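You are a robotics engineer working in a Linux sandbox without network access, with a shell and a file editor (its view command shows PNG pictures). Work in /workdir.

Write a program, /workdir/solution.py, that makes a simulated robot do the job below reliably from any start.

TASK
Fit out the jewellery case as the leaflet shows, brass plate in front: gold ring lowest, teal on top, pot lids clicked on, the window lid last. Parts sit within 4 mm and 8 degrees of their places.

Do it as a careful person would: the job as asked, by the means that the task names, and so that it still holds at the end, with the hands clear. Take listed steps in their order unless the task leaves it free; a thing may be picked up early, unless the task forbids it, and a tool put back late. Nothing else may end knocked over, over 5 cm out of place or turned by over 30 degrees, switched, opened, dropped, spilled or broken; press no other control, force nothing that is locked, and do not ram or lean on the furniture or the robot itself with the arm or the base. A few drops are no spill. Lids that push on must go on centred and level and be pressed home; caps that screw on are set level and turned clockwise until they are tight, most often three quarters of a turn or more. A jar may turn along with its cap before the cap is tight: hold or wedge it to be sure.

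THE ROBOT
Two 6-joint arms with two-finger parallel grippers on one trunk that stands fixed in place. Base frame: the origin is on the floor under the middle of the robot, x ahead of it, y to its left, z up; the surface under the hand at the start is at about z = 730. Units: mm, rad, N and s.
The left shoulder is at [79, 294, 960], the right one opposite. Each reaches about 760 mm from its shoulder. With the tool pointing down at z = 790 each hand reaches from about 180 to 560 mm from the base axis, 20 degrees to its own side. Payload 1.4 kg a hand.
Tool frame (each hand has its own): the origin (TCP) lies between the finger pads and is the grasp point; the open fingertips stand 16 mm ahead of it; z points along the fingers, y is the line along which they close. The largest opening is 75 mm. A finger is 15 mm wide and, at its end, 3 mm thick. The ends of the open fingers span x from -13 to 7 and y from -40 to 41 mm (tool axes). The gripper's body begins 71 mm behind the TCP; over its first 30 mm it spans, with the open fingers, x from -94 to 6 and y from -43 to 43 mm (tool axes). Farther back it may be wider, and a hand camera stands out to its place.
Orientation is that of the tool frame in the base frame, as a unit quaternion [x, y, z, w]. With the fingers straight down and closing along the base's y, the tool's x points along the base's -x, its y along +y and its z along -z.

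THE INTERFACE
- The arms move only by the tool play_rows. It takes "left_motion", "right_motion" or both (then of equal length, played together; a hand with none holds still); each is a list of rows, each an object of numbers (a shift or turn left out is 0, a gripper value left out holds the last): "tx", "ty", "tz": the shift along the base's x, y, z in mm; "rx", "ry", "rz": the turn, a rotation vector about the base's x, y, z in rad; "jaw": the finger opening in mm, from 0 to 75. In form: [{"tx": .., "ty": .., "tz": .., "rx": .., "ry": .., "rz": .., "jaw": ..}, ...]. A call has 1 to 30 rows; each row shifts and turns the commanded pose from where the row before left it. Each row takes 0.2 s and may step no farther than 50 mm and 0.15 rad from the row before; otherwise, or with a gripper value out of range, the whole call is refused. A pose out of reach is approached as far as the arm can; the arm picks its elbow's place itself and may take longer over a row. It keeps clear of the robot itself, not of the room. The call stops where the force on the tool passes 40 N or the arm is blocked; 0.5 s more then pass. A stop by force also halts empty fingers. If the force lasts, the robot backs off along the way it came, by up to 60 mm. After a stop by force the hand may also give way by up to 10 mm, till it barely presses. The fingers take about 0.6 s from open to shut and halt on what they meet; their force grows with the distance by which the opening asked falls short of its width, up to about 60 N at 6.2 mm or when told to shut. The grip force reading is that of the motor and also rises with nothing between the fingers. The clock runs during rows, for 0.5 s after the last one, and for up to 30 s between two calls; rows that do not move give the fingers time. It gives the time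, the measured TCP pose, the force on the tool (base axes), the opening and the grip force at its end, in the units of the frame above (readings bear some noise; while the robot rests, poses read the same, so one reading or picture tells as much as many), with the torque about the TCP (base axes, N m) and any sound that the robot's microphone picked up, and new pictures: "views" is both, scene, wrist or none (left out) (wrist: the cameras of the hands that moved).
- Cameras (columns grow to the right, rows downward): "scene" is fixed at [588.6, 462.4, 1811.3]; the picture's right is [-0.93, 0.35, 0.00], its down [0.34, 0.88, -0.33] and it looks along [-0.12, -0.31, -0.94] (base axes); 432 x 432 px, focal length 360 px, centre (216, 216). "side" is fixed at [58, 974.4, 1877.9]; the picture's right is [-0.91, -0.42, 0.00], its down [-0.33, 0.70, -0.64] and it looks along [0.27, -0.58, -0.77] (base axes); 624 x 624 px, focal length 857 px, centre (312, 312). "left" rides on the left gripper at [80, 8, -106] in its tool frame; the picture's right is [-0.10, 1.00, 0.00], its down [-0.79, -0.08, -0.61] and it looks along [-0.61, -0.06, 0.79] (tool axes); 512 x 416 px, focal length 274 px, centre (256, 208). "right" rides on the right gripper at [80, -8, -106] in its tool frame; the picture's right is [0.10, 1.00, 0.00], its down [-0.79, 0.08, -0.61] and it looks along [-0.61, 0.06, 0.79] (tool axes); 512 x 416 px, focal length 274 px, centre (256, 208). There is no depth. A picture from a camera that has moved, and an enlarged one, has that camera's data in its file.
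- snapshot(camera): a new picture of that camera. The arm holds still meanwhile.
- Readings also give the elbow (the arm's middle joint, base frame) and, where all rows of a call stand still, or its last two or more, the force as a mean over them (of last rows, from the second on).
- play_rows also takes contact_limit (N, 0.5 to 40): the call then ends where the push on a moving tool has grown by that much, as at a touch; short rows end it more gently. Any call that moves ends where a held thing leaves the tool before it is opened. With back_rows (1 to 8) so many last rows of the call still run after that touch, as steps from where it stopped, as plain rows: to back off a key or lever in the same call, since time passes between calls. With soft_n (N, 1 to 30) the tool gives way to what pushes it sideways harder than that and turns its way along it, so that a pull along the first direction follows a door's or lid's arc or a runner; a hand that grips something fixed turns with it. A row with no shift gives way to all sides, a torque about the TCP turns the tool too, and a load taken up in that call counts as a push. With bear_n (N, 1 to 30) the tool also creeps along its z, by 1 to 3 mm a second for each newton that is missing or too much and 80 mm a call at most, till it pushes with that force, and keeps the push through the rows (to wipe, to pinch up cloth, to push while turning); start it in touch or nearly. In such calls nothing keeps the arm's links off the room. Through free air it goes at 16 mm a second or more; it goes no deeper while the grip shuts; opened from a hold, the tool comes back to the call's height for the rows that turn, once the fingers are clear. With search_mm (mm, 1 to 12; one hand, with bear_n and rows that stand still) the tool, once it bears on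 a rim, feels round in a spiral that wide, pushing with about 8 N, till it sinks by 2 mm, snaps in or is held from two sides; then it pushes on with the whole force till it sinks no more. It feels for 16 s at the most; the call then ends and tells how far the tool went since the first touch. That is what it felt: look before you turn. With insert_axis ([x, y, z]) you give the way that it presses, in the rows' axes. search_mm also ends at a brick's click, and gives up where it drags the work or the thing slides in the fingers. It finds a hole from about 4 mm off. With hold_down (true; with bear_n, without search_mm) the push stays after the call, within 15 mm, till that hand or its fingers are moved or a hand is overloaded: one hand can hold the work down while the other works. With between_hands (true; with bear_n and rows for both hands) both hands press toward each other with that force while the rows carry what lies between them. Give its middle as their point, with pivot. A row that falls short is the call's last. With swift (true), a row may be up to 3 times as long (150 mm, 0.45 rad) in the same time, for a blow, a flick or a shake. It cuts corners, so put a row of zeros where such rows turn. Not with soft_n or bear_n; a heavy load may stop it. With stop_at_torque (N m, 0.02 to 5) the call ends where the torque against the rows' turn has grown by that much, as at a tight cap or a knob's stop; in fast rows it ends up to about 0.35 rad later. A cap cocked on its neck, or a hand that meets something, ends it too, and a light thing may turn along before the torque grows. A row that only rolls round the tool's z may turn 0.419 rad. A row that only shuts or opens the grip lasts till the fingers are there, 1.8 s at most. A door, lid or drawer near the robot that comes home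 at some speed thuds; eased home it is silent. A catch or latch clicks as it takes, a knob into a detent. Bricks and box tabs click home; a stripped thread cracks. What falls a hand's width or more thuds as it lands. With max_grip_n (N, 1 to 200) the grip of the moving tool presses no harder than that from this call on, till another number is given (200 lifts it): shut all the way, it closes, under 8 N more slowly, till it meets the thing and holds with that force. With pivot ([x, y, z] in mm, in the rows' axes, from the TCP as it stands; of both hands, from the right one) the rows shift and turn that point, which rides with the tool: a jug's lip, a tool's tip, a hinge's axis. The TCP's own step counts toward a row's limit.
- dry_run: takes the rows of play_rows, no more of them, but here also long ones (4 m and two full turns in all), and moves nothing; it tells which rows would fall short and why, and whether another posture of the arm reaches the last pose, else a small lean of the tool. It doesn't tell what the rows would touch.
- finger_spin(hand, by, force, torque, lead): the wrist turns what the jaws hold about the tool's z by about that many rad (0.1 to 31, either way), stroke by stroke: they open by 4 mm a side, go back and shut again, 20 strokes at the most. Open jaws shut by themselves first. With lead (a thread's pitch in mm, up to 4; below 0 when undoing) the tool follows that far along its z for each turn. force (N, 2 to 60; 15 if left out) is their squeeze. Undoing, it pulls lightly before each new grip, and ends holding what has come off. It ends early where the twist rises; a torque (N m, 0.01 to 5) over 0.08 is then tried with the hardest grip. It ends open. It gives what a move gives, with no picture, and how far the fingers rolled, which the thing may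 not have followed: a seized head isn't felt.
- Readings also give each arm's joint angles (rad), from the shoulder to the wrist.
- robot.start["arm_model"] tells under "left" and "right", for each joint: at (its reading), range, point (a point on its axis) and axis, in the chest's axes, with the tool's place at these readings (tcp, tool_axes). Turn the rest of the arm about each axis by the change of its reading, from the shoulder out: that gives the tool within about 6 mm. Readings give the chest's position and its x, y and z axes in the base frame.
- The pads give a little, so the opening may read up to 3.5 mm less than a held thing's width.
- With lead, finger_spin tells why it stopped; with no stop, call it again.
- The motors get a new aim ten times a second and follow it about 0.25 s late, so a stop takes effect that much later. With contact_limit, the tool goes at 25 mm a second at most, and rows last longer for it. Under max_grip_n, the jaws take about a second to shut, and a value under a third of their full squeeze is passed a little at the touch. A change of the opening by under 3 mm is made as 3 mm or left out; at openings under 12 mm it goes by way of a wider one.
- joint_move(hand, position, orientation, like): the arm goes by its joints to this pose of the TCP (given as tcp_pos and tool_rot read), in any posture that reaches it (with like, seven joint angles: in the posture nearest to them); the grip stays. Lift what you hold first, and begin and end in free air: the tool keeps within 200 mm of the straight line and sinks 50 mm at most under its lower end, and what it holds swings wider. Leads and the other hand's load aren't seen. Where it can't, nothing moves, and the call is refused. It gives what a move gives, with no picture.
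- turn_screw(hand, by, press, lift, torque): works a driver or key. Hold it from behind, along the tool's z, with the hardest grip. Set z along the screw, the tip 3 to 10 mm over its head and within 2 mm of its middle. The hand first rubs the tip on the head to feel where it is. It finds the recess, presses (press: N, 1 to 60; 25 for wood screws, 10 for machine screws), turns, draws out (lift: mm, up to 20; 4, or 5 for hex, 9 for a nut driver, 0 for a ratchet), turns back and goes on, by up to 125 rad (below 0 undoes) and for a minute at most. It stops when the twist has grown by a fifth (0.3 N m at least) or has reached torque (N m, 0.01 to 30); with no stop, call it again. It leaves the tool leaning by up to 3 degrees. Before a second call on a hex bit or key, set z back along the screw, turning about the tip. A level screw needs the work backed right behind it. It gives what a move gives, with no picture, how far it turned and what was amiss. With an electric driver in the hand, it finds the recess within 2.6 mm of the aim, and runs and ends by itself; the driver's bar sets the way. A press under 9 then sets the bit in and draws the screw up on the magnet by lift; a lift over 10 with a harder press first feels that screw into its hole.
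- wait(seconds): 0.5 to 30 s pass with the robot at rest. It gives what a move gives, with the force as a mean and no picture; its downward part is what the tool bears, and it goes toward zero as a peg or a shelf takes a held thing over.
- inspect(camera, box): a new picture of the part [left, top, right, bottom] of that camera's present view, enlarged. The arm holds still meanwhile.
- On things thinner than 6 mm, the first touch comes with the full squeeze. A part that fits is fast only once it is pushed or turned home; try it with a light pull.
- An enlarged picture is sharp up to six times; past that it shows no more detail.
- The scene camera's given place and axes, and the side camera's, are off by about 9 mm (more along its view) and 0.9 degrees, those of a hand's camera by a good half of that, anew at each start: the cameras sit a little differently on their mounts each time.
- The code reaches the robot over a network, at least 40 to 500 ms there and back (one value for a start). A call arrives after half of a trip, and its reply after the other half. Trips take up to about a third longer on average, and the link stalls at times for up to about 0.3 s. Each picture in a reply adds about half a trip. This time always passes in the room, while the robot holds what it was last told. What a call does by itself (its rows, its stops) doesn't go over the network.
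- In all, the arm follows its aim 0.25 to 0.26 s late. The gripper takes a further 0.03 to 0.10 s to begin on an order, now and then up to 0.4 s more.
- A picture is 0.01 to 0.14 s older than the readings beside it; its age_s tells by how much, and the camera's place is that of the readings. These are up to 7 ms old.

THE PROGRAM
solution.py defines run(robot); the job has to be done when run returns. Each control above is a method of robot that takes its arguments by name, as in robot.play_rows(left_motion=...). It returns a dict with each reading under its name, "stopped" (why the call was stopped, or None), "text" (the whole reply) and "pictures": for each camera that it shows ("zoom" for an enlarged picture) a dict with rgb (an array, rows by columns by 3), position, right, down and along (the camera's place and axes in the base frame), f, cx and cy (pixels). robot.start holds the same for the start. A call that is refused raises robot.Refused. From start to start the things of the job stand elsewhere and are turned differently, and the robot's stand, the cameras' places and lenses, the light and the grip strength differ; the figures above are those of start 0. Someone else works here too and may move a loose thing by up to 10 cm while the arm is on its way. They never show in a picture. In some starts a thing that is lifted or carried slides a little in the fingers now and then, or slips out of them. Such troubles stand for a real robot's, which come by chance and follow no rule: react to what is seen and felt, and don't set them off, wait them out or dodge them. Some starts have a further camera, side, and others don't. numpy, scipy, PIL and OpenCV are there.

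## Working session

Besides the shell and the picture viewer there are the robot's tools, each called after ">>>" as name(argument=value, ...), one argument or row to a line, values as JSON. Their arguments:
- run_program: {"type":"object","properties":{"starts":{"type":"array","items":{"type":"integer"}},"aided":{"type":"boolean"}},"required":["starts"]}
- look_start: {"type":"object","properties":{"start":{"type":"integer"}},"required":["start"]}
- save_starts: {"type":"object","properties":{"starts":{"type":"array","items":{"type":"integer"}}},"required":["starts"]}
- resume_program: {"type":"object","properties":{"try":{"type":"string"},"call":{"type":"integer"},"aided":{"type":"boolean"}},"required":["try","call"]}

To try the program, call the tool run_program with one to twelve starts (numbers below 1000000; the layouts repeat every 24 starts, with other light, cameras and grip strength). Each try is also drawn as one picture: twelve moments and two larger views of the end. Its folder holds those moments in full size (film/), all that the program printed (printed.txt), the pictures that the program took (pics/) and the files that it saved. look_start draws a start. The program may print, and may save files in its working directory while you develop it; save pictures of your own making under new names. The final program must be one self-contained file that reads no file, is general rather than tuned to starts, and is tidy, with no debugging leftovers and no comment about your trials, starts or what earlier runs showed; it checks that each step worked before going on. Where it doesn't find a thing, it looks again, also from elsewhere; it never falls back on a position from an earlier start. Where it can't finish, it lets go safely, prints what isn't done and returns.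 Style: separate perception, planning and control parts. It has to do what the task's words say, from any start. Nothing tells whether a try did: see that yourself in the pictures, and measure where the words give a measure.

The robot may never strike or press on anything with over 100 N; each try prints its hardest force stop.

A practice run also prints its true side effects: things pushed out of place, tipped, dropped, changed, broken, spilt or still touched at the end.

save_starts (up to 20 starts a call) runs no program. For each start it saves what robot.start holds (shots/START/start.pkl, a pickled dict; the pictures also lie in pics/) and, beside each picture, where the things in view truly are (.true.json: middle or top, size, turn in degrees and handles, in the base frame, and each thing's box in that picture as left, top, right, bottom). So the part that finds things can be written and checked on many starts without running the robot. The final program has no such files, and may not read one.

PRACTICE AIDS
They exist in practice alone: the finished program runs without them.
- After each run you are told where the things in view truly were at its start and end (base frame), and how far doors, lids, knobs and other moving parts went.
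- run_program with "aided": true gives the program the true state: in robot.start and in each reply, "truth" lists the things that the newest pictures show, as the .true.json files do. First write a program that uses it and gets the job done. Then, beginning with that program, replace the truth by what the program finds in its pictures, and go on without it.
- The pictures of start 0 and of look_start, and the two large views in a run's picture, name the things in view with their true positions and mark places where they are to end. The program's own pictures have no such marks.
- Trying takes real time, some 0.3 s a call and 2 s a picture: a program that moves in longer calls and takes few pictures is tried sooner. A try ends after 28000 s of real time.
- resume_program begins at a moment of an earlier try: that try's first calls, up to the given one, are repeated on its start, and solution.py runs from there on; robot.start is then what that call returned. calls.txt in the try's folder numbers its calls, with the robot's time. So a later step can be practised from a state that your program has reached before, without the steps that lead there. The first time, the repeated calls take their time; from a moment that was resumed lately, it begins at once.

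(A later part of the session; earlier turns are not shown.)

```bash
cd /workdir && cat src/70_job.py | sed -n 291,565p
```

```text
    def carry(self, part, move, aside):
        """Bring a held part over the end of its move; if it has slid on the way, the move is planned anew."""
        hand = move.hand
        for _ in range(4):
            release = move.release if move.halt else destination(self.scene, part) @ move.release
            self.travel(hand, hover_over(release @ hand.grasp.pose, hand.cargo), look=True)
            if not hand.holding:
                raise Trouble(f'the {part.name} has left the fingers')
            part.pose = hand.pose @ inverse(hand.grasp.pose)
            if part.kind.watched and not move.halt and not self.helper:
                self.call_helper(hand, part)
            slid = self.watch_load(hand, [hand.view()], part, 8) if move.halt else self.watch(hand, part, 8)
            if slid < (4 if part.kind.radius < 50 else 8):
                break
            move = plan_move(self.hands, self.scene, part, hand, aside) or move
            log(' replan', part.name, describe(move, part, self.scene)) #dev
        return move

    def put_down(self, part, move):
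        """Set a held part down at a halt."""
        hand = move.hand
        tool = move.release @ hand.grasp.pose
        hand.go(straight(hand.pose, shift(Z * 12) @ tool), speed=14)
        hand.sink(shift(-12 * Z) @ tool, np.zeros(3), [1.5, 1.5, 1, 0.02, 0.02, 0.03])
        pose = hand.pose @ inverse(hand.grasp.pose)
        self.let_go(hand, move.parting, pose if tilt_of(pose) > 0.7 else standing(*pose[:2, 3], lowest(part.shape, pose), yaw_of(pose)))

    def pose_over(self, part, release, height, aim=(0, 0)):
        """The pose at a height over a part's release pose, shifted by an aim along and across its place."""
        goal = nearest_twin(part.kind, destination(self.scene, part) @ release, part.pose)
        return shift((self.scene.case @ part.place)[:3, :3] @ np.r_[aim, height]) @ goal

    def line_up(self, hand, part, pose):
        """Bring a held part to a pose close by."""
        tool = pose @ hand.grasp.pose
        log('  line up', hand.miss(tool, hand.foot) * [1, 1, 1, 1e3, 1e3, 1e3]) #dev
        if norm(hand.miss(tool, hand.foot)[:3]) > 4:
            hand.go(straight(hand.pose, tool), speed=8, free=False)
        hand.trim(tool, hand.foot, part.kind.tolerance, 3)

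    def thread(self, hand, part, release, gate, aim):
        """Line a held part up finely and swing it into a narrow gate; tells whether it seems to be in."""
        for _ in range(5):
            pose, weights = entry(hand, part.kind, self.pose_over(part, release, gate.height, aim), gate)
            if hand.poise(pose @ hand.grasp.pose, hand.foot, weights, part.kind.tolerance, HEADROOM + gate.dip):
                break
            self.watch(hand, part)
        depth = np.clip(gate.height - gate.dip, 1.5, 4)
        short = hand.swing(hand.foot, pose[2, 3] - depth)
        log('  swung %.1f of %.1f' % (depth - short, depth), weights @ hand.miss(pose @ hand.grasp.pose, hand.foot), hand.force[2]) #dev
        return short < depth + 0.5

    def work_past(self, hand, part, release, gate, below):
        """Lower a held part through a gate to a height below it, lining it up anew for as long as it catches."""
        kind, catches = part.kind, []
        for count in range(7):
            aim = clear_aim(part, gate) + likeliest_aim(kind.play[:2], catches)
            if gate.play:
                entered = self.thread(hand, part, release, gate, aim)
            else:
                entered = True
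                if count:
                    self.line_up(hand, part, self.pose_over(part, release, gate.height + HEADROOM + 2, aim))
                    self.watch(hand, part)
                self.line_up(hand, part, self.pose_over(part, release, gate.height + HEADROOM, aim))
            if entered and not hand.snapped:
                hand.sink(self.pose_over(part, release, below, aim) @ hand.grasp.pose, hand.foot, kind.tolerance, kind.stride)
            if hand.snapped:
                return
            self.watch(hand, part)
            heights = apply(part.pose, kind.feet)[:, 2] - self.pose_over(part, release, 0)[2, 3]
            log('  GATE', part.name, round(gate.height), 'try', count, 'to %.1f: %.1f %.1f' % (below, heights.mean(), heights.max()), difference(part.pose, self.pose_over(part, release, 0)) * [1, 1, 1, 1e3, 1e3, 1e3]) #dev
            if heights.mean() < max(below, 0) + 3.2 and (not gate.play or heights.max() < gate.height - 0.7):
                return
            miss = part.pose[:3, 3] - self.pose_over(part, release, 0, clear_aim(part, gate))[:3, 3]
            catches.append((miss @ (self.scene.case @ part.place)[:3, :3])[:2])
            if np.sum(norm(catches, axis=1) > 5) == 2:
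                break
        part.failures.append((hand.side, self.pose_over(part, release, 0) @ hand.grasp.pose))
        raise Trouble(f'the {part.name} does not go in')

    def insert(self, part, move):
        """Lower a held part to its place, gate by gate, and let go of it there."""
        hand, kind = move.hand, part.kind
        floor = lowest(part.shape, move.release)
        gates = [gate._replace(height=gate.height - floor) for gate in kind.gates if gate.height > floor] + [Gate(0)] * (not kind.snug)
        stops = [gate.height + gate.dip + HEADROOM for gate in gates] + [-1]
        pose = self.pose_over(part, move.release, stops[0] + 1, clear_aim(part, gates[0]))
        self.line_up(hand, part, entry(hand, kind, pose, gates[0])[0] if gates[0].play else pose)
        self.watch(hand, part)
        for gate, below in zip(gates, stops[1:]):
            self.work_past(hand, part, move.release, gate, below)
        self.let_go(hand, move.parting, nearest_twin(kind, destination(self.scene, part), part.pose))

    def click_on(self, part):
        """Press a pot lid with shut fingers, harder and harder, unless it has snapped on; tells whether it has."""
        for _ in range(2):
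            if self.hands[0].snapped:
                break
            hand, tool = plan_press(self.hands, self.scene, part)
            self.travel(hand, hover_over(tool), jaw=0, look=True)
            tool = inverse(part.pose) @ tool
            self.scene.move_case(self.sure_case([hand.view()], [], None, 12))
            tool = part.pose @ tool
            hand.go(straight(hand.pose, shift(9 * Z) @ tool), speed=14)
            hand.trim(shift(8 * Z) @ tool, Gripper.TIP * Z, [1.5, 1.5, 3, 0.05, 0.05, 0.1], 3)
            hand.sink(shift(-2 * Z) @ tool, Gripper.TIP * Z, [1.5, 1.5, 1, 0.05, 0.05, 0.1], 6)
            for _ in range(4):
                if not hand.snapped:
                    hand.press(5.5)
                    log('  pressed', hand.side, round(np.arccos(-tool[2, 2]) / DEG), hand.miss(tool, Gripper.TIP * Z)[:3], hand.force) #dev
            hand.rise()
        return self.hands[0].snapped

    # ------------------------------------------------------------------ checking

    def good_view(self, part, known=()):
        """A hand whose camera has been brought to where it shows a part well."""
        spots = apply(part.pose, part.shape.core[:6])
        for hand in self.busy if not known else ():
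            if sight((hand.pose @ hand.calibration.mount)[None], spots)[0].mean() > 0.85 and hand.gap > 70:
                return hand
        options = [(hand, *lookout(hand, self.scene, spots, known)) for hand in self.hands]
        hand, q, _ = max(options, key=lambda option: option[2] * (1 + 0.5 * (option[0] in self.busy)))
        self.look_from(hand, q)
        return hand

    def examine(self, part):
        """Look where a part has come to rest in the case, twice if it seems amiss; gives its error as a share of what is allowed."""
        scene, closeups = self.scene, []
        for _ in range(2):
            hand, before = self.good_view(part, closeups), scene.case
            views = [hand.view(), hand.closeup(apply(part.pose, 15 * Z), max(135, 2.4 * part.kind.radius))]
            scene.move_case(self.sure_case(views, [part.body], part, 8))
            for view in closeups:
                view.move(scene.case @ inverse(before))
            closeups.append(views[1])
            score, fit = fit_seated(closeups, part, scene.bodies(but=part))
            goal = nearest_twin(part.kind, scene.case @ part.place, fit.pose)
            step = difference(fit.pose, goal)
            error = max(norm([*step[:2], max(step[2], 0)]) / 4, norm(step[3:]) / (8 * DEG))
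            log(' examine', part.name, hand.side, round(score * 100), fit.count, step * [1, 1, 1, 57, 57, 57]) #dev
            keep('examine ' + part.name, views, scene.bodies(but=part) + [Body(part.shape, fit.pose)]) #dev
            if score > SURE and error < GOOD:
                break
        part.pose = fit.pose
        return error if score > FAINT else np.inf

    # ------------------------------------------------------------------ step by step

    def move_part(self, part, aside=False):
        """Make one move with a part: to its place or to a halt."""
        holder = next((hand for hand in self.hands if hand.grasp), None)
        if holder:
            part, aside = holder.load, aside or holder.load is not part
            move = plan_move(self.hands, self.scene, part, holder, aside)
        else:
            move = self.approach(part, aside)
        if not move:
            blocker = None if aside or holder else find_blocker(self.hands, self.scene, part)
            if not blocker:
                raise Trouble(f'no arm can take the {part.name} to its place')
            return self.move_part(blocker, aside=True)
        if not holder:
            self.pick(part, move)
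        move = self.carry(part, move, aside)
        (self.put_down if move.halt else self.insert)(part, move)

    def put_pot_back(self, hand):
        """Put a pot that hangs on the held lid back into its seat."""
        parts, lid, pot = self.scene.parts, hand.load, hand.load.onto[0]
        both = Part(pot.name, LIDDED_POT, pot.colour, pot.place)
        both.pose = lid.pose @ inverse(LIDDED)
        hand.load, hand.grasp = both, hand.grasp._replace(pose=LIDDED @ hand.grasp.pose)
        self.scene.parts = [part for part in parts if part not in (lid, pot)] + [both]
        try:
            self.fit_in(both)
        finally:
            self.scene.parts = parts
            pot.pose, lid.pose, lid.inside = both.pose, both.pose @ LIDDED, True

    def recover(self, trouble):
        """After a step that went wrong: draw the hands up, and look for what has been lost."""
        for hand in self.busy - {self.helper}:
            lost = hand.load if hand.grasp and not hand.holding else None
            if lost:
                lost.pose, hand.grasp, hand.load = hand.pose @ inverse(hand.grasp.pose), None, None
            elif not hand.grasp and hand.gap < 70:
                hand.set_jaw(hand.gap + 10)
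            hand.rise()
            if lost:
                log('LOST', lost.name, lost.pose[:3, 3]) #dev
                self.search(hand, lost)
        if isinstance(trouble, CaseLost):
            self.search_case()
        if isinstance(trouble, PotLifted):
            self.put_pot_back(next(hand for hand in self.hands if hand.grasp))

    def may_stay(self, part, repairs):
        """Whether a part in the case sits well, or well enough if it has been put right before or cannot be."""
        error = self.examine(part)
        if error < GOOD or self.hands[0].snapped or (part.kind is POT_LID and is_plugged(self.scene, part)):
            return True
        return error < 1.1 and (repairs > 1 or not plan_move(self.hands, self.scene, part))

    def fit_in(self, part):
        """Bring a part to its place and see that it is there, trying again where something goes wrong."""
        for hand in self.hands:
            hand.snapped = False
        repairs, trouble = 0, None
        for _ in range(12):
            try:
                if trouble:
                    self.recover(trouble)
                    trouble = None
                if part.inside:
                    if self.may_stay(part, repairs) and (part.kind is not POT_LID or self.click_on(part)):
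                        return
                    repairs += 1
                self.move_part(part)
            except Trouble as caught:
                log('TROUBLE', caught) #dev
                trouble = caught
        raise Trouble(f'the {part.name} could not be brought to its place ({trouble or "it does not sit right"})')

    def review(self, parts):
        """Look at some parts in the case again, and put right those that have been disturbed."""
        for part in parts:
            try:
                disturbed = self.examine(part) > 1.1
            except Trouble:
                disturbed = True
            if disturbed:
                self.fit_in(part)

    def do(self):
        parts = self.scene.parts
        if self.scene.rack is None: #dev
            self.survey()
        for part in parts:
            if part.inside: continue #dev
            checkpoint(self, part) #dev
            if part.kind is WINDOW_LID:
                top_ring = [other for other in parts if other.kind is RING][-1]
                self.review([other for other in parts if other.kind in (PILLOW, ROLL)] + [top_ring])
            self.fit_in(part)
            if part.kind is ROLL:
                self.review(part.onto)
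            self.done.append(part)

    def withdraw(self):
        """Set down whatever is still held, and take the hands away from the table."""
        for hand in self.hands:
            with contextlib.suppress(Trouble):
                if hand.holding:
                    hand.rise()
                    self.move_part(hand.load, aside=True)
            with contextlib.suppress(Trouble):
                if hand.grasp:
                    hand.sink(shift(-200 * Z) @ hand.pose, hand.foot, [2, 2, 1, 0.05, 0.05, 0.05], 7)
                    self.let_go(hand, release_opening(hand.grasp.width), hand.pose @ inverse(hand.grasp.pose))
        for hand in list(self.busy):
            with contextlib.suppress(Trouble):
                self.park(hand)


def run(robot):
    job = Job(robot)
    try:
        job.do()
    except Trouble as trouble:
        print(f'Stopped: {trouble}.')
        print('Not done: ' + ', '.join(part.name for part in job.scene.parts if part not in job.done) + '.')
    job.withdraw()
```

```bash
cd /workdir && cat src/60_hand.py
```

```text
# ============================================================================ control

STILL = np.zeros(6)
SHOULDER = np.eye(6)[1]


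def surest_step(rows, error, allowed, scatter):
    """The joint step, with some of the allowed joints, that promises the least error given the scatter of a step."""
    def step_with(used):
        chosen = rows * used
        return np.linalg.solve(chosen.T @ chosen + np.eye(6) / 0.1 ** 2, chosen.T @ error)

    def promise(step):
        return np.sum((error - rows @ step) ** 2) + np.sum((rows * scatter(step) * (step != 0)) ** 2)

    return min(map(step_with, grid(*[range(1 + each) for each in allowed])[1:]), key=promise)


class Hand:
    """One arm with its gripper and camera. It is steered joint by joint, ahead of each joint's friction."""

    ROW_KEYS = ('tx', 'ty', 'tz', 'rx', 'ry', 'rz')
    ROW_GRAIN = np.repeat([10, 10000], 3)
    STIFFNESS = np.array([80, 80, 80, 10, 10, 10]) * 1e3
    JERK = np.array([0.4, 0.8, 2.5, 0.4, 0.4, 0.4]) / 1e3
    HOP_SCATTER = np.array([1.0, 4, 5, 1.5, 1.2, 1.5]) / 1e3
    KICK = np.array([4, 9, 0, 2.5, 5, 3]) / 1e3

    def __init__(self, robot, side):
        self.robot, self.side = robot, side
        self.kinematics = Kinematics(robot.start, side)
        self.calibration = Calibration(self.kinematics, robot.start, side)
        self.friction = Friction(self.kinematics)
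        self.motor = self.aim = self.kinematics.motor_angles(robot.start, side)
        self.command = self.kinematics.pose(self.aim)
        self.slack = self.heading = STILL
        self.kicks = {sign: self.KICK.copy() for sign in (1, -1)}
        self.snapped = False
        self.grasp = self.load = self.partner = None
        self.reply, self.picture = robot.start, robot.start['pictures'][side]

    @property
    def q(self):
        return self.calibration.links(self.motor, self.slack)

    @property
    def pose(self):
        return self.kinematics.pose(self.q)

    @property
    def gap(self):
        return self.reply[f'{self.side}_finger_gap']

    @property
    def holding(self):
        return bool(self.grasp) and self.gap > max(self.grasp.width - 4.8, self.grasp.width / 2)

    @property
    def cargo(self):
        """Points round the held part, in the tool frame."""
        return apply(inverse(self.grasp.pose), self.load.shape.hull) if self.grasp else np.zeros((0, 3))

    @property
    def foot(self):
        """The middle of the held part's underside, in the tool frame."""
        return inverse(self.grasp.pose)[:3, 3]

    @property
    def force(self):
        return np.array(self.reply.get(f'{self.side}_mean force', self.reply[f'{self.side}_force']))

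    @property
    def body(self):
        return Body(Gripper(self.gap), self.pose)

    def view(self):
        """What the hand's camera sees now."""
        if self.picture is None:
            self.picture = self.listen(self.robot.snapshot(camera=self.side))['pictures'][self.side]
        return View(self.picture, self.pose @ self.calibration.mount, [self.body])

    def closeup(self, point, width=135):
        """An enlarged view of about so many mm round a point."""
        plain = View(self.robot.start['pictures'][self.side], self.pose @ self.calibration.mount, [self.body])
        half = plain.size / 2 * min(width * plain.scale(point) / plain.size[0], 1)
        middle = plain.project(point).clip(half, plain.size - half)
        box = np.r_[middle - half, middle + half].round().astype(int).tolist()
        return View(self.listen(self.robot.inspect(camera=self.side, box=box))['pictures']['zoom'], plain.camera, plain.hands)

    def aim_for(self, q, direction):
        """The motor aims that bring the links to q, moving in the given directions (0: stay)."""
        motor = q - self.calibration.bias(q - self.calibration.offset) + self.calibration.play * direction
        return motor + self.lead(q, direction)

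    def lead(self, q, direction):
        """How far the aims must be ahead of the motors, for friction and for the weight of the held part."""
        lifting = self.kinematics.jacobian(q)[2] * self.load.kind.weight / self.STIFFNESS if self.load else 0
        return self.friction.lead(q, direction) + lifting

    def take_in(self, reply, direction=STILL):
        motor = self.kinematics.motor_angles(reply, self.side)
        drifted = np.clip(self.slack + (motor - self.motor) / np.maximum(self.calibration.play, 5e-4), -1, 1)
        self.reply, self.motor, self.slack = reply, motor, np.where(direction, direction, drifted)
        self.picture = (reply.get('pictures') or {}).get(self.side)
        self.listen(reply)

    def listen(self, reply):
        """Note whether the last that was heard of a lid was its snapping on."""
        for sound in re.findall('snap|click|pop', ' '.join(re.findall('^heard:.*', reply['text'], re.MULTILINE))):
            self.snapped = self.partner.snapped = sound != 'pop'
        return reply

    def restart(self):
        """Give the robot the present posture as its aim, so that both count rows from the same pose again."""
        self.aim, self.heading = self.kinematics.confined(self.aim_for(self.q, STILL)), STILL
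        self.command = pose = self.kinematics.pose(self.aim)
        log('   restart', self.side, pose[:3, 3]) #dev
        try:
            self.take_in(self.robot.joint_move(hand=self.side, position=pose[:3, 3].tolist(), like=list(self.reply[f'{self.side}_joint angles']),
                                               orientation=Rotation.from_matrix(pose[:3, :3]).as_quat().tolist()))
        except self.robot.Refused as refusal:
            raise Trouble(f'the {self.side} arm cannot go on: {refusal}') from refusal

    def play(self, aims, direction=STILL, jaw=None, look=False, **options):
        """Send one row for each set of motor aims, and take in the readings."""
        rows = []
        for aim in aims:
            self.aim = self.kinematics.confined(aim)
            step = difference(self.kinematics.pose(self.aim), self.command)
            parts = int(max(norm(step[:3]) / 49, norm(step[3:]) / 0.148)) + 1
            step = np.round(step / parts * self.ROW_GRAIN) / self.ROW_GRAIN
            rows += [dict(zip(self.ROW_KEYS, step.tolist())) for _ in range(parts)]
            self.command = nudged(self.command, step * parts)
        if jaw is not None:
            rows[0]['jaw'] = float(np.clip(jaw, 0, 75))
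        for first in range(0, len(rows), 30):
            shown = {'views': 'wrist'} if look and first + 30 >= len(rows) else {}
            reply = self.robot.play_rows(**{f'{self.side}_motion': rows[first:first + 30]}, **shown, **options)
            self.partner.take_in(reply)
            if reply['stopped'] or 'out of reach' in reply['text']:
                self.take_in(reply)
                self.restart()
                if reply['stopped']:
                    raise Trouble(f'the {self.side} arm stopped: {reply["stopped"]}')
                raise OutOfReach(f'the {self.side} arm fell short')
        self.take_in(reply, direction)

    def follow(self, path, speed=32.0, free=True, **options):
        """Move along a list of joint angles at about so many mm a row, easing in at the end."""
        path = np.array([self.q, *path])
        poses = [self.kinematics.pose(q) for q in path]
        steps = np.array([difference(b, a) for a, b in itertools.pairwise(poses)])
        lengths = np.r_[0, np.cumsum(np.max([norm(steps[:, :3], axis=1), 280 * norm(steps[:, 3:], axis=1),
                                             200 * np.abs(np.diff(path, axis=0)).max(1)], axis=0) + 1e-6)]
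        left, stride = [0.0], min(speed, 3.0)
        while left[-1] + 1.3 * stride < lengths[-1]:
            left.append(left[-1] + stride)
            stride = min(speed, stride * 1.9, (lengths[-1] - left[-1]) / 2 + 3)
        rows = np.array([np.interp(lengths[-1] - np.array(left[::-1]), lengths, column) for column in path.T]).T
        aims = [self.aim_for(path[0], 0.8 * np.sign(rows[0] - path[0]) * (np.abs(rows[0] - path[0]) > 0.002))]
        direction, mark, run = STILL, path[0], STILL
        for q in rows:
            moved = np.abs(q - mark) > 0.002
            heading = np.where(moved, np.sign(q - mark), direction)
            run = np.where(heading == direction, run, 0) + np.abs(q - mark) * moved
            direction, mark = heading, np.where(moved, q, mark)
            aims.append(self.aim_for(q, direction))
        self.heading = direction
        self.play(aims + aims[-1:], direction * (run > 0.006), **options)
        if free and np.abs(self.q - path[-1]).max() < 0.025:
            if self.load and self.load.kind.weight > 1: log('   leads', direction * (run > 0.015), 1e3 * (self.aim - self.motor - self.lead(self.q, direction)), self.kinematics.jacobian(self.q)[2] / 80) #dev
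            self.friction.learn(self.q, direction * (run > 0.015), self.aim - self.motor - self.lead(self.q, direction))

    def go(self, poses, **options):
        """Move the tool through a list of poses."""
        self.follow([self.kinematics.nearest(pose) for pose in poses], **options)

    def travel(self, poses, **options):
        """Move through free air, and make sure of arriving."""
        try:
            self.go(poses, **options)
            if np.abs(self.q - self.kinematics.nearest(poses[-1])).max() < 0.035:
                return
            log('   off goal', (self.q - self.kinematics.solve(poses[-1])[0]) * 1e3) #dev
            self.restart()
        except OutOfReach:
            pass
        self.go(straight(self.pose, poses[-1]), **options)

    def set_jaw(self, opening, **options):
        self.play([self.aim], jaw=opening, **options)

    def relax(self):
        """Stop pressing on whatever the tool touches."""
        self.heading = STILL
        self.play([self.aim_for(self.q, STILL)] * 2)

    def rise(self):
        """Stop pressing, and draw the hand straight up to where it can travel."""
        self.relax()
        self.go(straight(self.pose, hover_over(shift(Z * 10) @ self.pose, self.cargo)), speed=12, free=False)

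    def miss(self, goal, point):
        """By how much the tool is off a goal: the shift that a point of it lacks, and the turn."""
        return np.r_[apply(goal, point) - apply(self.pose, point), difference(goal, self.pose)[3:]]

    def creep(self, goal, point, tolerance):
        """Make one small step to a goal, weighing the miss of a point on the tool and the turn by a tolerance.

        A joint that goes on in its last direction makes a surer step than one that has to turn round, and
        the elbow moves in jerks, so of all sets of joints the one is used that promises the least miss.
        """
        q, error = self.q, self.miss(goal, point) / tolerance
        rows = self.kinematics.jacobian(q, apply(self.pose, point)) / np.array(tolerance)[:, None]
        step = surest_step(rows, error, [1] * 6, lambda each: self.JERK + 0.6 * self.friction.NOISE * (np.sign(each) != self.heading))
        step /= max(1, np.abs(step).max() / 0.06)
        direction = np.sign(step)
        fresh = self.aim_for(q + step, direction * np.where(np.abs(step) < 0.008, 0.9, 1.0))
        aim = np.where((direction == self.heading) | (direction == 0), self.aim + step, fresh)
        self.heading = np.where(direction, direction, self.heading)
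        # The robot ignores very small steps, so the shoulder is rocked within its friction on the way.
        self.play([aim - SHOULDER * 0.012 * (self.heading[1] or 1), aim, aim])

    def hop(self, step):
        """Turn joints by small angles, one after the other and each from rest, while friction holds the others."""
        direction, start = np.sign(step), self.motor
        stroke = step + self.calibration.play * (direction - self.slack) * np.abs(direction)
        kicks = np.where(direction > 0, self.kicks[1], -self.kicks[-1])
        rest = start + self.lead(self.q, STILL)
        driven = start + stroke + self.lead(self.q, direction) + kicks
        aims = [rest]
        for joint in np.eye(6, dtype=bool)[direction != 0]:
            rest = rest + stroke * joint
            aims += [np.where(joint, driven, rest)] * 3 + [rest]
        self.heading = STILL
        self.play(aims)
        _hops.append((_R.calls, self.side, step, stroke, self.motor - start, kicks)) #dev
        made = (self.motor - start) * direction
        shortfall = np.clip(np.abs(stroke) - made, -0.006, 0.006) + 0.002 * (made < 0.25 * np.abs(stroke))
        for sign, learnt in self.kicks.items():
            learnt += 0.35 * shortfall * (direction == sign) * (1 - SHOULDER)
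            learnt.clip(self.KICK - 0.011, self.KICK + 0.011, out=learnt)

    def poise(self, goal, point, weights, tolerance, height):
        """Hold a point on the tool at a height from which the shoulder alone will swing it to a goal.

        The weights turn the miss that it would have there into shares of what is allowed. The last corrections are
        made without the shoulder and the elbow, which cannot make fine steps. Tells whether none was needed.
        """
        q = self.kinematics.nearest(goal)
        start = self.kinematics.pose(q + SHOULDER * height / self.kinematics.jacobian(q, apply(goal, point))[2, 1])
        for count in range(8):
            miss, rows = self.miss(start, point), self.kinematics.jacobian(self.q, apply(self.pose, point))
            at_goal = weights @ (np.eye(6) - np.outer(rows[:, 1], np.eye(6)[2]) / rows[2, 1])
            error, effects = at_goal @ miss, at_goal @ rows
            log('   poise', error, '%.1f' % miss[2]) #dev
            if np.abs(error).max() < (1 if count else 1.3) and -5 < miss[2] < 1.2:
                return count == 0
            step = surest_step(effects, error, [1, 0, 0, 1, 1, not self.load.kind.round], lambda _: self.HOP_SCATTER)
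            lack = miss[2] - rows[2] @ step
            if np.abs(error - effects @ step).max() < 0.95 and np.abs(step).max() < 0.03:
                self.hop(step + SHOULDER * lack / rows[2, 1] * (not -5 < lack < 1.2))
            else:
                self.creep(start, point, tolerance)
        return False

    def swing(self, point, level):
        """Lower a point on the tool to a level by the shoulder alone, until it is held up; gives how far it is short."""
        for extra in (0, 0.004, 0.009):
            here = apply(self.pose, point)
            if here[2] < level + 1.2:
                break
            self.hop(SHOULDER * ((level - here[2]) / self.kinematics.jacobian(self.q, here)[2, 1] + extra))
        return apply(self.pose, point)[2] - level

    def trim(self, goal, point, tolerance, tries=5):
        """Bring a point on the tool to where it is at the goal."""
        for _ in range(tries):
            if np.abs(self.miss(goal, point) / tolerance).max() < 1:
                break
            self.creep(goal, point, tolerance)
        log('   trim', _, self.miss(goal, point) * [1, 1, 1, 1e3, 1e3, 1e3]) #dev

    def sink(self, goal, point, tolerance, stride=4.0):
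        """Lower a point on the tool to its goal step by step, until it is held up; gives how far it is short."""
        height = least = -self.miss(goal, point)[2]
        waits = 0
        while height > 1.2 and waits < 3:
            stage = shift(Z * max(height - (3 if waits else stride), 0)) @ goal
            self.creep(stage, point, tolerance)
            height = -self.miss(goal, point)[2]
            log('   sink %.1f' % height, self.miss(stage, point) * [1, 1, 1, 1e3, 1e3, 1e3], self.force[2]) #dev
            waits = 0 if height < least - 1 else waits + 1 + (self.force[2] > 6.5)
            least = min(least, height)
        return height

    def press(self, force):
        """Push down with the fingertips, with a further force that grows slowly; it leans half as much as they do."""
        push = force * unit(self.pose[:3, 2] - Z)
        change = self.kinematics.jacobian(self.q, apply(self.pose, Gripper.TIP * Z))[:3].T @ push / self.STIFFNESS
        self.play([self.aim + share * change for share in (0.25, 0.5, 0.75, 1, 1, 1)])
```

```bash
cd /workdir && cat src/50_plan.py
```

```text
# ============================================================================ planning

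CRUISE = MAT + 74
Move = namedtuple('Move', 'hand grasp start opening release parting halt cost')


def bearing(hand, point):
    way = point - hand.kinematics.base
    return np.arctan2(way[1], way[0])


def view_poses(hand, point, distances, leans, scene, floor=CRUISE):
    """Safe postures in which the camera sees a point clear of the fingers: joint angles and cameras."""
    axes = np.array([tool_axes(yaw + bearing(hand, point), lean, side) for yaw, lean, side in grid(span(1.5, 0.375), leans, span(0.4, 0.4))])
    ahead = np.array([distance * unit(np.array([0, -above, 1])) for distance, above in grid(distances, [0.25, 0.42])])
    poses = np.repeat(axes, len(ahead), axis=0)
    poses[:, :3, 3] = point - apply(axes @ hand.calibration.mount, ahead).reshape(-1, 3)
    q, room = hand.kinematics.solve(poses)
    poses, q = poses[room > 0.14], q[room > 0.14]
    skin = apply(poses, Gripper(75).skin()[::2])
    safe = (skin[..., 2].min(1) > floor) & (stand_room(skin).min(1) > 25) & (scene.leaflet_room(skin).min(1) > 25)
    return q[safe], poses[safe] @ hand.calibration.mount


def sight(cameras, spots):
    """How well each camera shows each spot beyond its fingers, and the direction in which it sees it."""
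    way = spots - cameras[:, None, :3, 3]
    x, y, z = np.moveaxis(way @ cameras[:, :3, :3], -1, 0)
    framed = (np.abs(x) < 0.8 * z) & (y > -0.66 * z) & (y < -0.16 * z)
    return framed * np.abs(unit(way)[..., 2]) ** 1.5 * np.minimum(300 / norm(way, axis=-1), 1.3), unit(way)


def lookout(hand, scene, spots, known=(), floor=CRUISE + 10):
    """The posture that adds most to what the known views show of some spots, and how much it adds."""
    options = [view_poses(hand, spot, [220, 290, 370, 460], np.arange(-0.45, 0.8, 0.2), scene, floor) for spot in spots[::len(spots) // 9 + 1]]
    q, cameras = map(np.concatenate, zip(*options))
    if not len(q):
        return None, 0.0
    gain, directions = sight(cameras, spots)
    for view in known:
        quality, direction = sight(view.camera[None], spots)
        alike = np.exp(-(norm(directions - direction, axis=-1) / 0.35) ** 2)
        gain *= 1 - np.minimum(quality / 0.6, 1) * (0.6 + 0.4 * alike)
    gain = gain.mean(1) / (1 + 0.04 * np.abs(q - hand.q).sum(1))
    return q[gain.argmax()], gain.max()


def clearance(limbs, others):
    return (norm(limbs[:, None, :3] - others[:, :3], axis=-1) - limbs[:, None, 3] - others[:, 3]).min()


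def watch_post(helper, hand, scene, part, pose):
    """A posture, clear of the working hand, from which the helper best sees what that hand's camera cannot of a held part."""
    tool, middle = pose @ hand.grasp.pose, apply(pose, part.shape.core.mean(0))
    working = np.vstack([hand.kinematics.limbs(q) for q in (hand.q, hand.kinematics.solve(shift(-30 * Z) @ tool)[0])])
    q, cameras = view_poses(helper, middle, [270, 330, 400, 480], np.arange(-0.1, 1.1, 0.15), scene, CRUISE + 5)
    way = unit(cameras[:, :3, 3] - middle)
    merit = (0.25 + np.abs(way @ tool[:3, 1])) * np.minimum(way[:, 2] / 0.5, 1) / norm(cameras[:, :3, 3] - middle, axis=1) ** 0.5
    core = apply(pose, part.shape.core)
    blockers = [Body(Gripper(hand.gap), tool), Body(CASE, scene.case)]
    options = []
    for k in np.argsort(-merit):
        if clearance(helper.kinematics.limbs(q[k]), working) > 55:
            view = View(helper.robot.start['pictures'][helper.side], cameras[k], [Body(Gripper(75), helper.kinematics.pose(q[k]))])
            options.append((merit[k] * view.sees(core, blockers, 15).mean(), k))
            if len(options) == 40:
                break
    for _, k in sorted(options, reverse=True):
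        path = helper.kinematics.solve(np.array(route(helper, helper.kinematics.pose(q[k]), scene)))[0]
        if min(clearance(helper.kinematics.limbs(each), working) for each in path) > 45:
            return q[k]
    return None


def calibration_tour(hand, scene, count):
    """Postures that differ as much as they can and all show the case from safely above."""
    options = view_poses(hand, apply(scene.case, [0, 0, 30]), [230, 300, 380], [-0.15, 0.1, 0.35, 0.6], scene, MAT + 120)[0]
    chosen, scale = [hand.q], np.array([1, 1.5, 1.2, 1.2, 2, 0.6])
    while len(chosen) <= count:
        chosen.append(options[norm((options[:, None] - chosen) * scale, axis=2).min(1).argmax()])
    tour, rest = chosen[:1], chosen[1:]
    while rest:
        tour.append(rest.pop(int(np.argmin(np.abs(np.array(rest) - tour[-1]).max(1)))))
    return tour[1:]


def straight(start, goal):
    """Poses along the straight way from one pose to another."""
    step = difference(goal, start)
    count = int(max(norm(step[:3]) / 8, norm(step[3:]) / 0.05)) + 1
    return [nudged(start, step * (k + 1) / count) for k in range(count)]


def route(hand, goal, scene, load=np.zeros((0, 3))):
    """Poses along a way to the goal: up, across at a safe height and clear of the leaflet, and down."""
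    points = np.vstack([Gripper(75).skin(), load])
    first, last = hover_over(hand.pose, load), hover_over(goal, load)
    ends = [hand.kinematics.confined(hand.kinematics.solve(pose)[0]) for pose in (first, last)]
    across = np.array([hover_over(hand.kinematics.pose(q), load) for q in np.linspace(*ends, 25)[1:-1]])
    ramp = np.minimum(np.arange(1, 24), np.arange(23, 0, -1)).clip(0, 4) / 4
    for _ in range(4):
        lack = np.maximum(30 * ramp - scene.leaflet_room(apply(across, points)).min(1), 0)
        across[:, 0, 3] -= np.maximum(lack, gaussian_filter1d(1.5 * lack, 2.5) * ramp)
        lack = np.maximum(25 * ramp - stand_room(apply(across, points)).min(1), 0)
        across[:, [0, 2], 3] += 0.7 * np.maximum(lack, gaussian_filter1d(1.5 * lack, 2.5) * ramp)[:, None]
    return straight(hand.pose, first) + list(across) + [last] + straight(last, goal)


def posture_costs(hand, tools):
    """How awkward it is for an arm to hold its tool at each pose and to lift it from there."""
    q, room = hand.kinematics.solve(tools)
    room = np.minimum(room, hand.kinematics.solve(shift(Z * 70) @ tools)[1] + 0.05)
    slant = np.arccos(np.clip(-tools[..., 2, 2], -1, 1))
    cost = 1.5 * slant ** 2 + 40 * np.maximum(0.35 - room, 0) ** 2 + 0.1 * q[..., 5] ** 2 + 0.5 * q[..., 4] ** 2
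    return np.where((room > 0.03) & (slant < 1.1), cost, np.inf)


def crowding_costs(tools, opening, scene, part, ground):
    """How nearly the hand, opened so far, touches other things at each tool pose."""
    skin = Gripper(opening).skin()
    margin = np.interp(skin[:, 2], [-70, -20], [5, 0])
    points = apply(tools, skin)
    above = (points[..., 2] - ground - margin).min(1)
    cost = np.where(above > -0.5, 0.1 * np.maximum(3 - above, 0) ** 2, np.inf) + blindness_costs(tools, scene)
    for room in scene.leaflet_room(points).min(1), stand_room(points).min(1) + 3:
        cost += np.where(room > 3, 0.005 * np.maximum(25 - room, 0) ** 2, np.inf)
    row, column = np.nonzero((points[..., 2] < MAT + 70) & np.isfinite(cost)[:, None])
    points, case = points[row, column], Body(CASE, scene.case)
    x, y, _ = points.T.copy()
    for body in scene.bodies(but=part):
        near = np.flatnonzero(np.maximum(np.abs(x - body.pose[0, 3]), np.abs(y - body.pose[1, 3])) < norm(body.high[:2]) + 16)
        if not len(near):
            continue
        wanted = 4.0 if case.distance(body.pose[None, :3, 3], 60)[0] < 45 else 10.0
        room = np.full(len(tools), wanted)
        np.minimum.at(room, row[near], body.distance(points[near], 16) - margin[column[near]])
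        cost += np.where(room > 0.05 * wanted, 4 * (1 - room / wanted) ** 2, np.inf)
    return cost


def release_opening(width):
    return min(max(width + 4, 13), 75)


def pick_openings(width):
    """Openings with which to come down on a thing, each with its cost."""
    return [(min(width + 20, 75), 0.0), (min(width + 10, 75), 1.0), (release_opening(width), 3.0)]


def release_openings(width):
    """Openings with which to let go of a thing, each with its cost."""
    return [(opening, 0.15 * cost) for opening, cost in pick_openings(width)]


def repeat_costs(hand, tools, part):
    """How much each tool pose resembles those with which the hand has had no luck at this part."""
    cost = np.zeros(tools.shape[:-2])
    for side, tool in part.failures:
        turned = norm(tools[..., :3, :3] - tool[:3, :3], axis=(-2, -1)) / 0.4
        cost += 2.5 * (side == hand.side) * np.exp(-turned ** 2 - (norm(tools[..., :3, 3] - tool[:3, 3], axis=-1) / 30) ** 2)
    return cost


def sway(hand, kind, pose):
    """The motion that takes a part from its place to where it is when it has just swung in, near side first."""
    gate = kind.gates[-1]
    if not gate.dip:
        return np.eye(4)
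    return shift(gate.dip * Z - 2 * outward_of(hand, pose)) @ entry(hand, kind, pose, gate)[0] @ inverse(pose)


def blindness_costs(tools, scene):
    """How far the hand's camera sinks behind the walls while the hand works in the case."""
    heights = apply(tools, [Gripper.EYE])[:, 0, 2] - MAT
    return 0.002 * np.maximum(RIM + 35 - heights, 0) ** 2 * scene.within_case(tools[0])


def grasp_table(hand, scene, part, grasps, variants, openings, ground, motion=np.eye(4)):
    """For each grasp of a part its least cost over some (pose, cost) variants, with that pose and opening.

    There has to be room for the open fingers, and for the closed ones after a further motion.
    """
    poses = np.array([pose @ twin for pose, _ in variants for twin in part.kind.twins])
    tools = poses[:, None] @ np.array([grasp.pose for grasp in grasps])
    base = posture_costs(hand, tools) + repeat_costs(hand, tools, part)
    base += np.repeat([cost for _, cost in variants], len(part.kind.twins))[:, None]
    widths, ranks = np.array([grasp.width for grasp in grasps]), base.argsort(0).argsort(0)
    cost, chosen = np.full(base.shape, np.inf), np.zeros(base.shape)
    for width, (first, last) in itertools.product(np.unique(widths), itertools.pairwise([0, 2, 8, np.inf])):
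        for opening, extra in openings(width):
            todo = (base + extra < cost.min(0)) & (widths == width) & (first <= ranks) & (ranks < last)
            crowding = np.zeros(base.shape)
            for stage, gap in (np.eye(4), opening), (motion, width):
                if todo.any():
                    crowding[todo] = np.maximum(crowding[todo], crowding_costs(stage @ tools[todo], gap, scene, part, ground))
                    todo &= base + extra + crowding < cost
            cost[todo], chosen[todo] = base[todo] + extra + crowding[todo], opening
    best, columns = cost.argmin(0), np.arange(len(grasps))
    return cost[best, columns], poses[best], chosen[best, columns]


def lowest(shape, pose):
    return apply(pose, shape.hull)[:, 2].min()


def pick_variants(part):
    """The part's pose, and for light blocks and racked dividers also poses into which closing fingers will ease it."""
    variants = [(part.pose, 0.0)]
    if part.kind in (ROLL, PILLOW) and not part.inside:
        centre = apply(part.pose, [0, 0, 18])
        variants += [(turn(Z * angle * DEG, centre) @ part.pose, 0.22 * abs(angle)) for angle in (10, -10, 20, -20)]
        if tilt_of(part.pose) < 0.5:
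            variants += [(part.pose @ turn(X * angle * DEG, 20 * Z), 0.25 * abs(angle)) for angle in (8, -8, 14, -14)]
    if part.racked:
        variants += [(part.pose @ turn(X * angle * DEG, 4 * Z), 0.15 * abs(angle)) for angle in (4, -4, 7, -7)]
    return variants


def halts(hands, scene, part):
    """Roomy spots on the mat where a part can be put down for a new grasp: handy for both arms, or for one."""
    spots = apply(scene.table, grid(np.arange(-185, 90, 15), np.arange(-410, 420, 15), [0]))
    spots[:, 2] = MAT
    room = np.min([body.distance(spots + Z * height, 90) for body in scene.bodies(but=part) for height in (6, 20)], axis=0)
    room -= norm(part.shape.hull[:, :2], axis=1).max()
    reaches = [norm(spots[:, :2] - hand.kinematics.base[:2], axis=1) for hand in hands]
    chosen = []
    for reach in [np.maximum(*reaches)] * 3 + reaches:
        cost = np.where(room > 8, np.abs(reach - 420) / 30 - np.minimum(room, 35) / 15, np.inf)
        if np.isfinite(cost.min()):
            chosen.append(spots[cost.argmin()])
            room[norm(spots - chosen[-1], axis=1) < 50] = 0
    return chosen


def destination(scene, part):
    """Where a part belongs now: in the case, and in line with the parts that it goes onto or between."""
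    place = part.place.copy()
    if part.onto:
        place[:2, 3] = np.mean([apply(inverse(scene.case) @ other.pose, 28 * Z)[:2] for other in part.onto], axis=0)
    return scene.case @ place


def is_plugged(scene, lid):
    """Whether a pot lid's plug is in the mouth of its pot all round, so that a press will send it home."""
    feet = apply(inverse(destination(scene, lid)) @ lid.pose, lid.kind.feet)
    return norm(feet.mean(0)[:2]) < 2.2 and feet[:, 2].mean() < lid.kind.gates[0].height - 1.7


def nearest_twin(kind, pose, near):
    """Of the poses that look the same as this one, that which is turned least from another."""
    if kind.round:
        return pose @ turn(Z * yaw_of(inverse(pose) @ near))
    return min(pose @ kind.twins, key=lambda twin: norm(difference(twin, near)[3:]))


def outward_of(hand, pose):
    return unit((pose[:3, 3] - hand.kinematics.base) * [1, 1, 0])


def entry(hand, kind, pose, gate):
    """A part's pose tipped so that its near side enters a gate first, and weights that turn a miss there into shares of the play."""
    outward = outward_of(hand, pose)
    arms = kind.feet @ pose[:3, :3].T * [1, 1, 0]
    reach = arms @ outward
    spin = np.linalg.lstsq(np.cross(arms, Z), gate.dip * reach / max(reach.max(), 15), rcond=1e-3)[0]
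    axes = _spin(2, np.arctan2(outward[1], outward[0]) if kind.round else yaw_of(pose))
    tilts = 1.7 / np.maximum(np.abs(kind.feet[:, 1::-1]).max(0), 35)
    return turn(spin, pose[:3, 3]) @ pose, np.kron(np.eye(2), axes.T) / np.r_[gate.play[:2], 1, tilts, gate.play[2]][:, None]


def clear_aim(part, gate):
    """By how much a part is held aside of its place, along and across that, while it passes a gate."""
    if part.kind is not ROLL or gate.height <= 0:
        return np.zeros(2)
    return np.array([gate.aside, 0.16 * (CELL_Y - part.place[1, 3])])


def likeliest_aim(play, catches):
    """Where a gate most likely is, from where it is seen, given the aims at which a part has caught on it."""
    offsets = grid(span(2, 0.25), span(2, 0.25))
    odds = np.exp(-0.5 * np.sum(offsets ** 2, axis=1))
    for catch in catches:
        odds *= 1 - 0.45 * np.exp(-np.sum((offsets - catch / play) ** 2, axis=1))
    return offsets[odds.argmax()] * play


def hover_over(tool, load=np.zeros((0, 3))):
    """The tool pose raised until the hand and its load are clear of everything on the table."""
    points = apply(tool, np.vstack([Gripper(75).skin(), load]))
    levels = np.where(stand_room(points * [1, 1, 0]) < 15, STAND_TOP + 15, CRUISE)
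    return shift(Z * max(0, (levels - points[:, 2]).max())) @ tool


def order_by_reach(hands, scene):
    """Within the leaflet's step for the soft parts and the post, take the near ones first: they are in the way of the far."""
    slots = [k for k, part in enumerate(scene.parts) if part.kind in (POST, PILLOW, ROLL)]
    places = [part.place for part in scene.parts if part.kind is ROLL]
    ordered = sorted((scene.parts[k] for k in slots), key=lambda part: min(norm(part.pose[:3, 3] - hand.kinematics.base) for hand in hands))
    for k, part in zip(slots, ordered):
        scene.parts[k], part.place = part, places.pop(0) if part.kind is ROLL else part.place
    rolls = [part for part in ordered if part.kind is ROLL]
    rolls[-1].onto = rolls[:-1]


def find_blocker(hands, scene, part):
    """The loose part without which an arm could take this one, if there is any."""
    loose = [other for other in scene.parts if other is not part and not other.inside and other.kind.radius < 50 and other.pose is not None]
    loose.sort(key=lambda other: norm(other.pose[:3, 3] - part.pose[:3, 3]))
    trial = copy.copy(scene)
    for count, other in enumerate(loose[:5], 1):
        trial.parts = [each for each in scene.parts if each not in loose[:count]]
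        if plan_move(hands, trial, part):
            return other
    return None


def plan_press(hands, scene, part):
    """The hand, and its tool pose, with which shut fingers press most squarely on the middle of a pot lid."""
    grasps, options = pinches(0, [(0, 0, 14)]), []
    for hand in hands:
        costs, poses, _ = grasp_table(hand, scene, part, grasps, [(destination(scene, part), 0.0)], lambda _: [(0, 0.0)], MAT)
        tools = poses @ np.array([grasp.pose for grasp in grasps])
        costs += 6 * (1 + tools[:, 2, 2])
        options.append((costs.min(), hand, tools[costs.argmin()]))
    return min(options, key=lambda option: option[0])[1:]


def plan_move(hands, scene, part, holder=None, aside=False):
    """The next move on the cheapest way of a part to its place: straight there, or to a halt for a new grasp.

    If a hand holds the part already, the move goes on from the grip that it has. A part that is only to be
    put aside goes to a halt. Gives None where there is no way.
    """
    def tables(variants, openings, ground, motions=(np.eye(4), np.eye(4))):
        rows = [grasp_table(hand, scene, part, grasps, variants, openings, ground, motion) for hand, motion in zip(hands, motions)]
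        return [np.array(column) for column in zip(*rows)]

    grasps = part.kind.grasps + ([holder.grasp] if holder else [])
    goal, own = destination(scene, part), np.array([grasp.cost for grasp in grasps])
    pick, starts, openings = tables(pick_variants(part), pick_openings, lowest(part.shape, part.pose))
    if holder:
        pick[:] = np.inf
        pick[hands.index(holder), -1] = 0
    onward, releases, partings = tables([(goal @ pose, cost) for pose, cost in part.kind.releases], release_openings, MAT,
                                        [sway(hand, part.kind, goal) for hand in hands])
    halting = np.zeros(onward.shape, bool)
    if not np.isfinite(pick.min()):
        return None
    if aside or (part.kind.radius < 50 and (pick + own + onward).min() > onward.min() + 4.5):
        rests = part.kind.rests if part.kind is ROLL and tilt_of(part.pose) > 0.5 else part.kind.rests[:1]
        tipped = UPRIGHT + (rocked((0, 10.5, 0), (12, 20), 0.1) if len(rests) > 1 else [])
        stops = []
        for spot, rest in itertools.product(halts(hands, scene, part), rests):
            upright = tilt_of(rest) < 0.1
            for yaw in [0] if part.kind.round else np.arange(0, 180 if upright else 360, 30) * DEG:
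                pose = standing(*spot, yaw) @ rest
                put = tables([(pose @ change, cost) for change, cost in (tipped if upright else UPRIGHT)], release_openings, MAT)
                stops.append((put, tables([(pose, 0.0)], pick_openings, MAT)[0]))
        for _ in rests:
            known = np.zeros(onward.shape) if aside else onward.copy()
            onward[aside] = np.inf
            for (put, poses, gaps), again in stops:
                via = put + 3 + (again + own + known).min()
                better = via < onward
                onward[better], releases[better], partings[better], halting[better] = via[better], poses[better], gaps[better], True
    total = pick + own + onward
    best = np.unravel_index(total.argmin(), total.shape)
    if not np.isfinite(total[best]):
        return None
    return Move(hands[best[0]], grasps[best[1]], inverse(part.pose) @ starts[best], openings[best],
                releases[best] if halting[best] else inverse(goal) @ releases[best], partings[best], halting[best], total[best])
```

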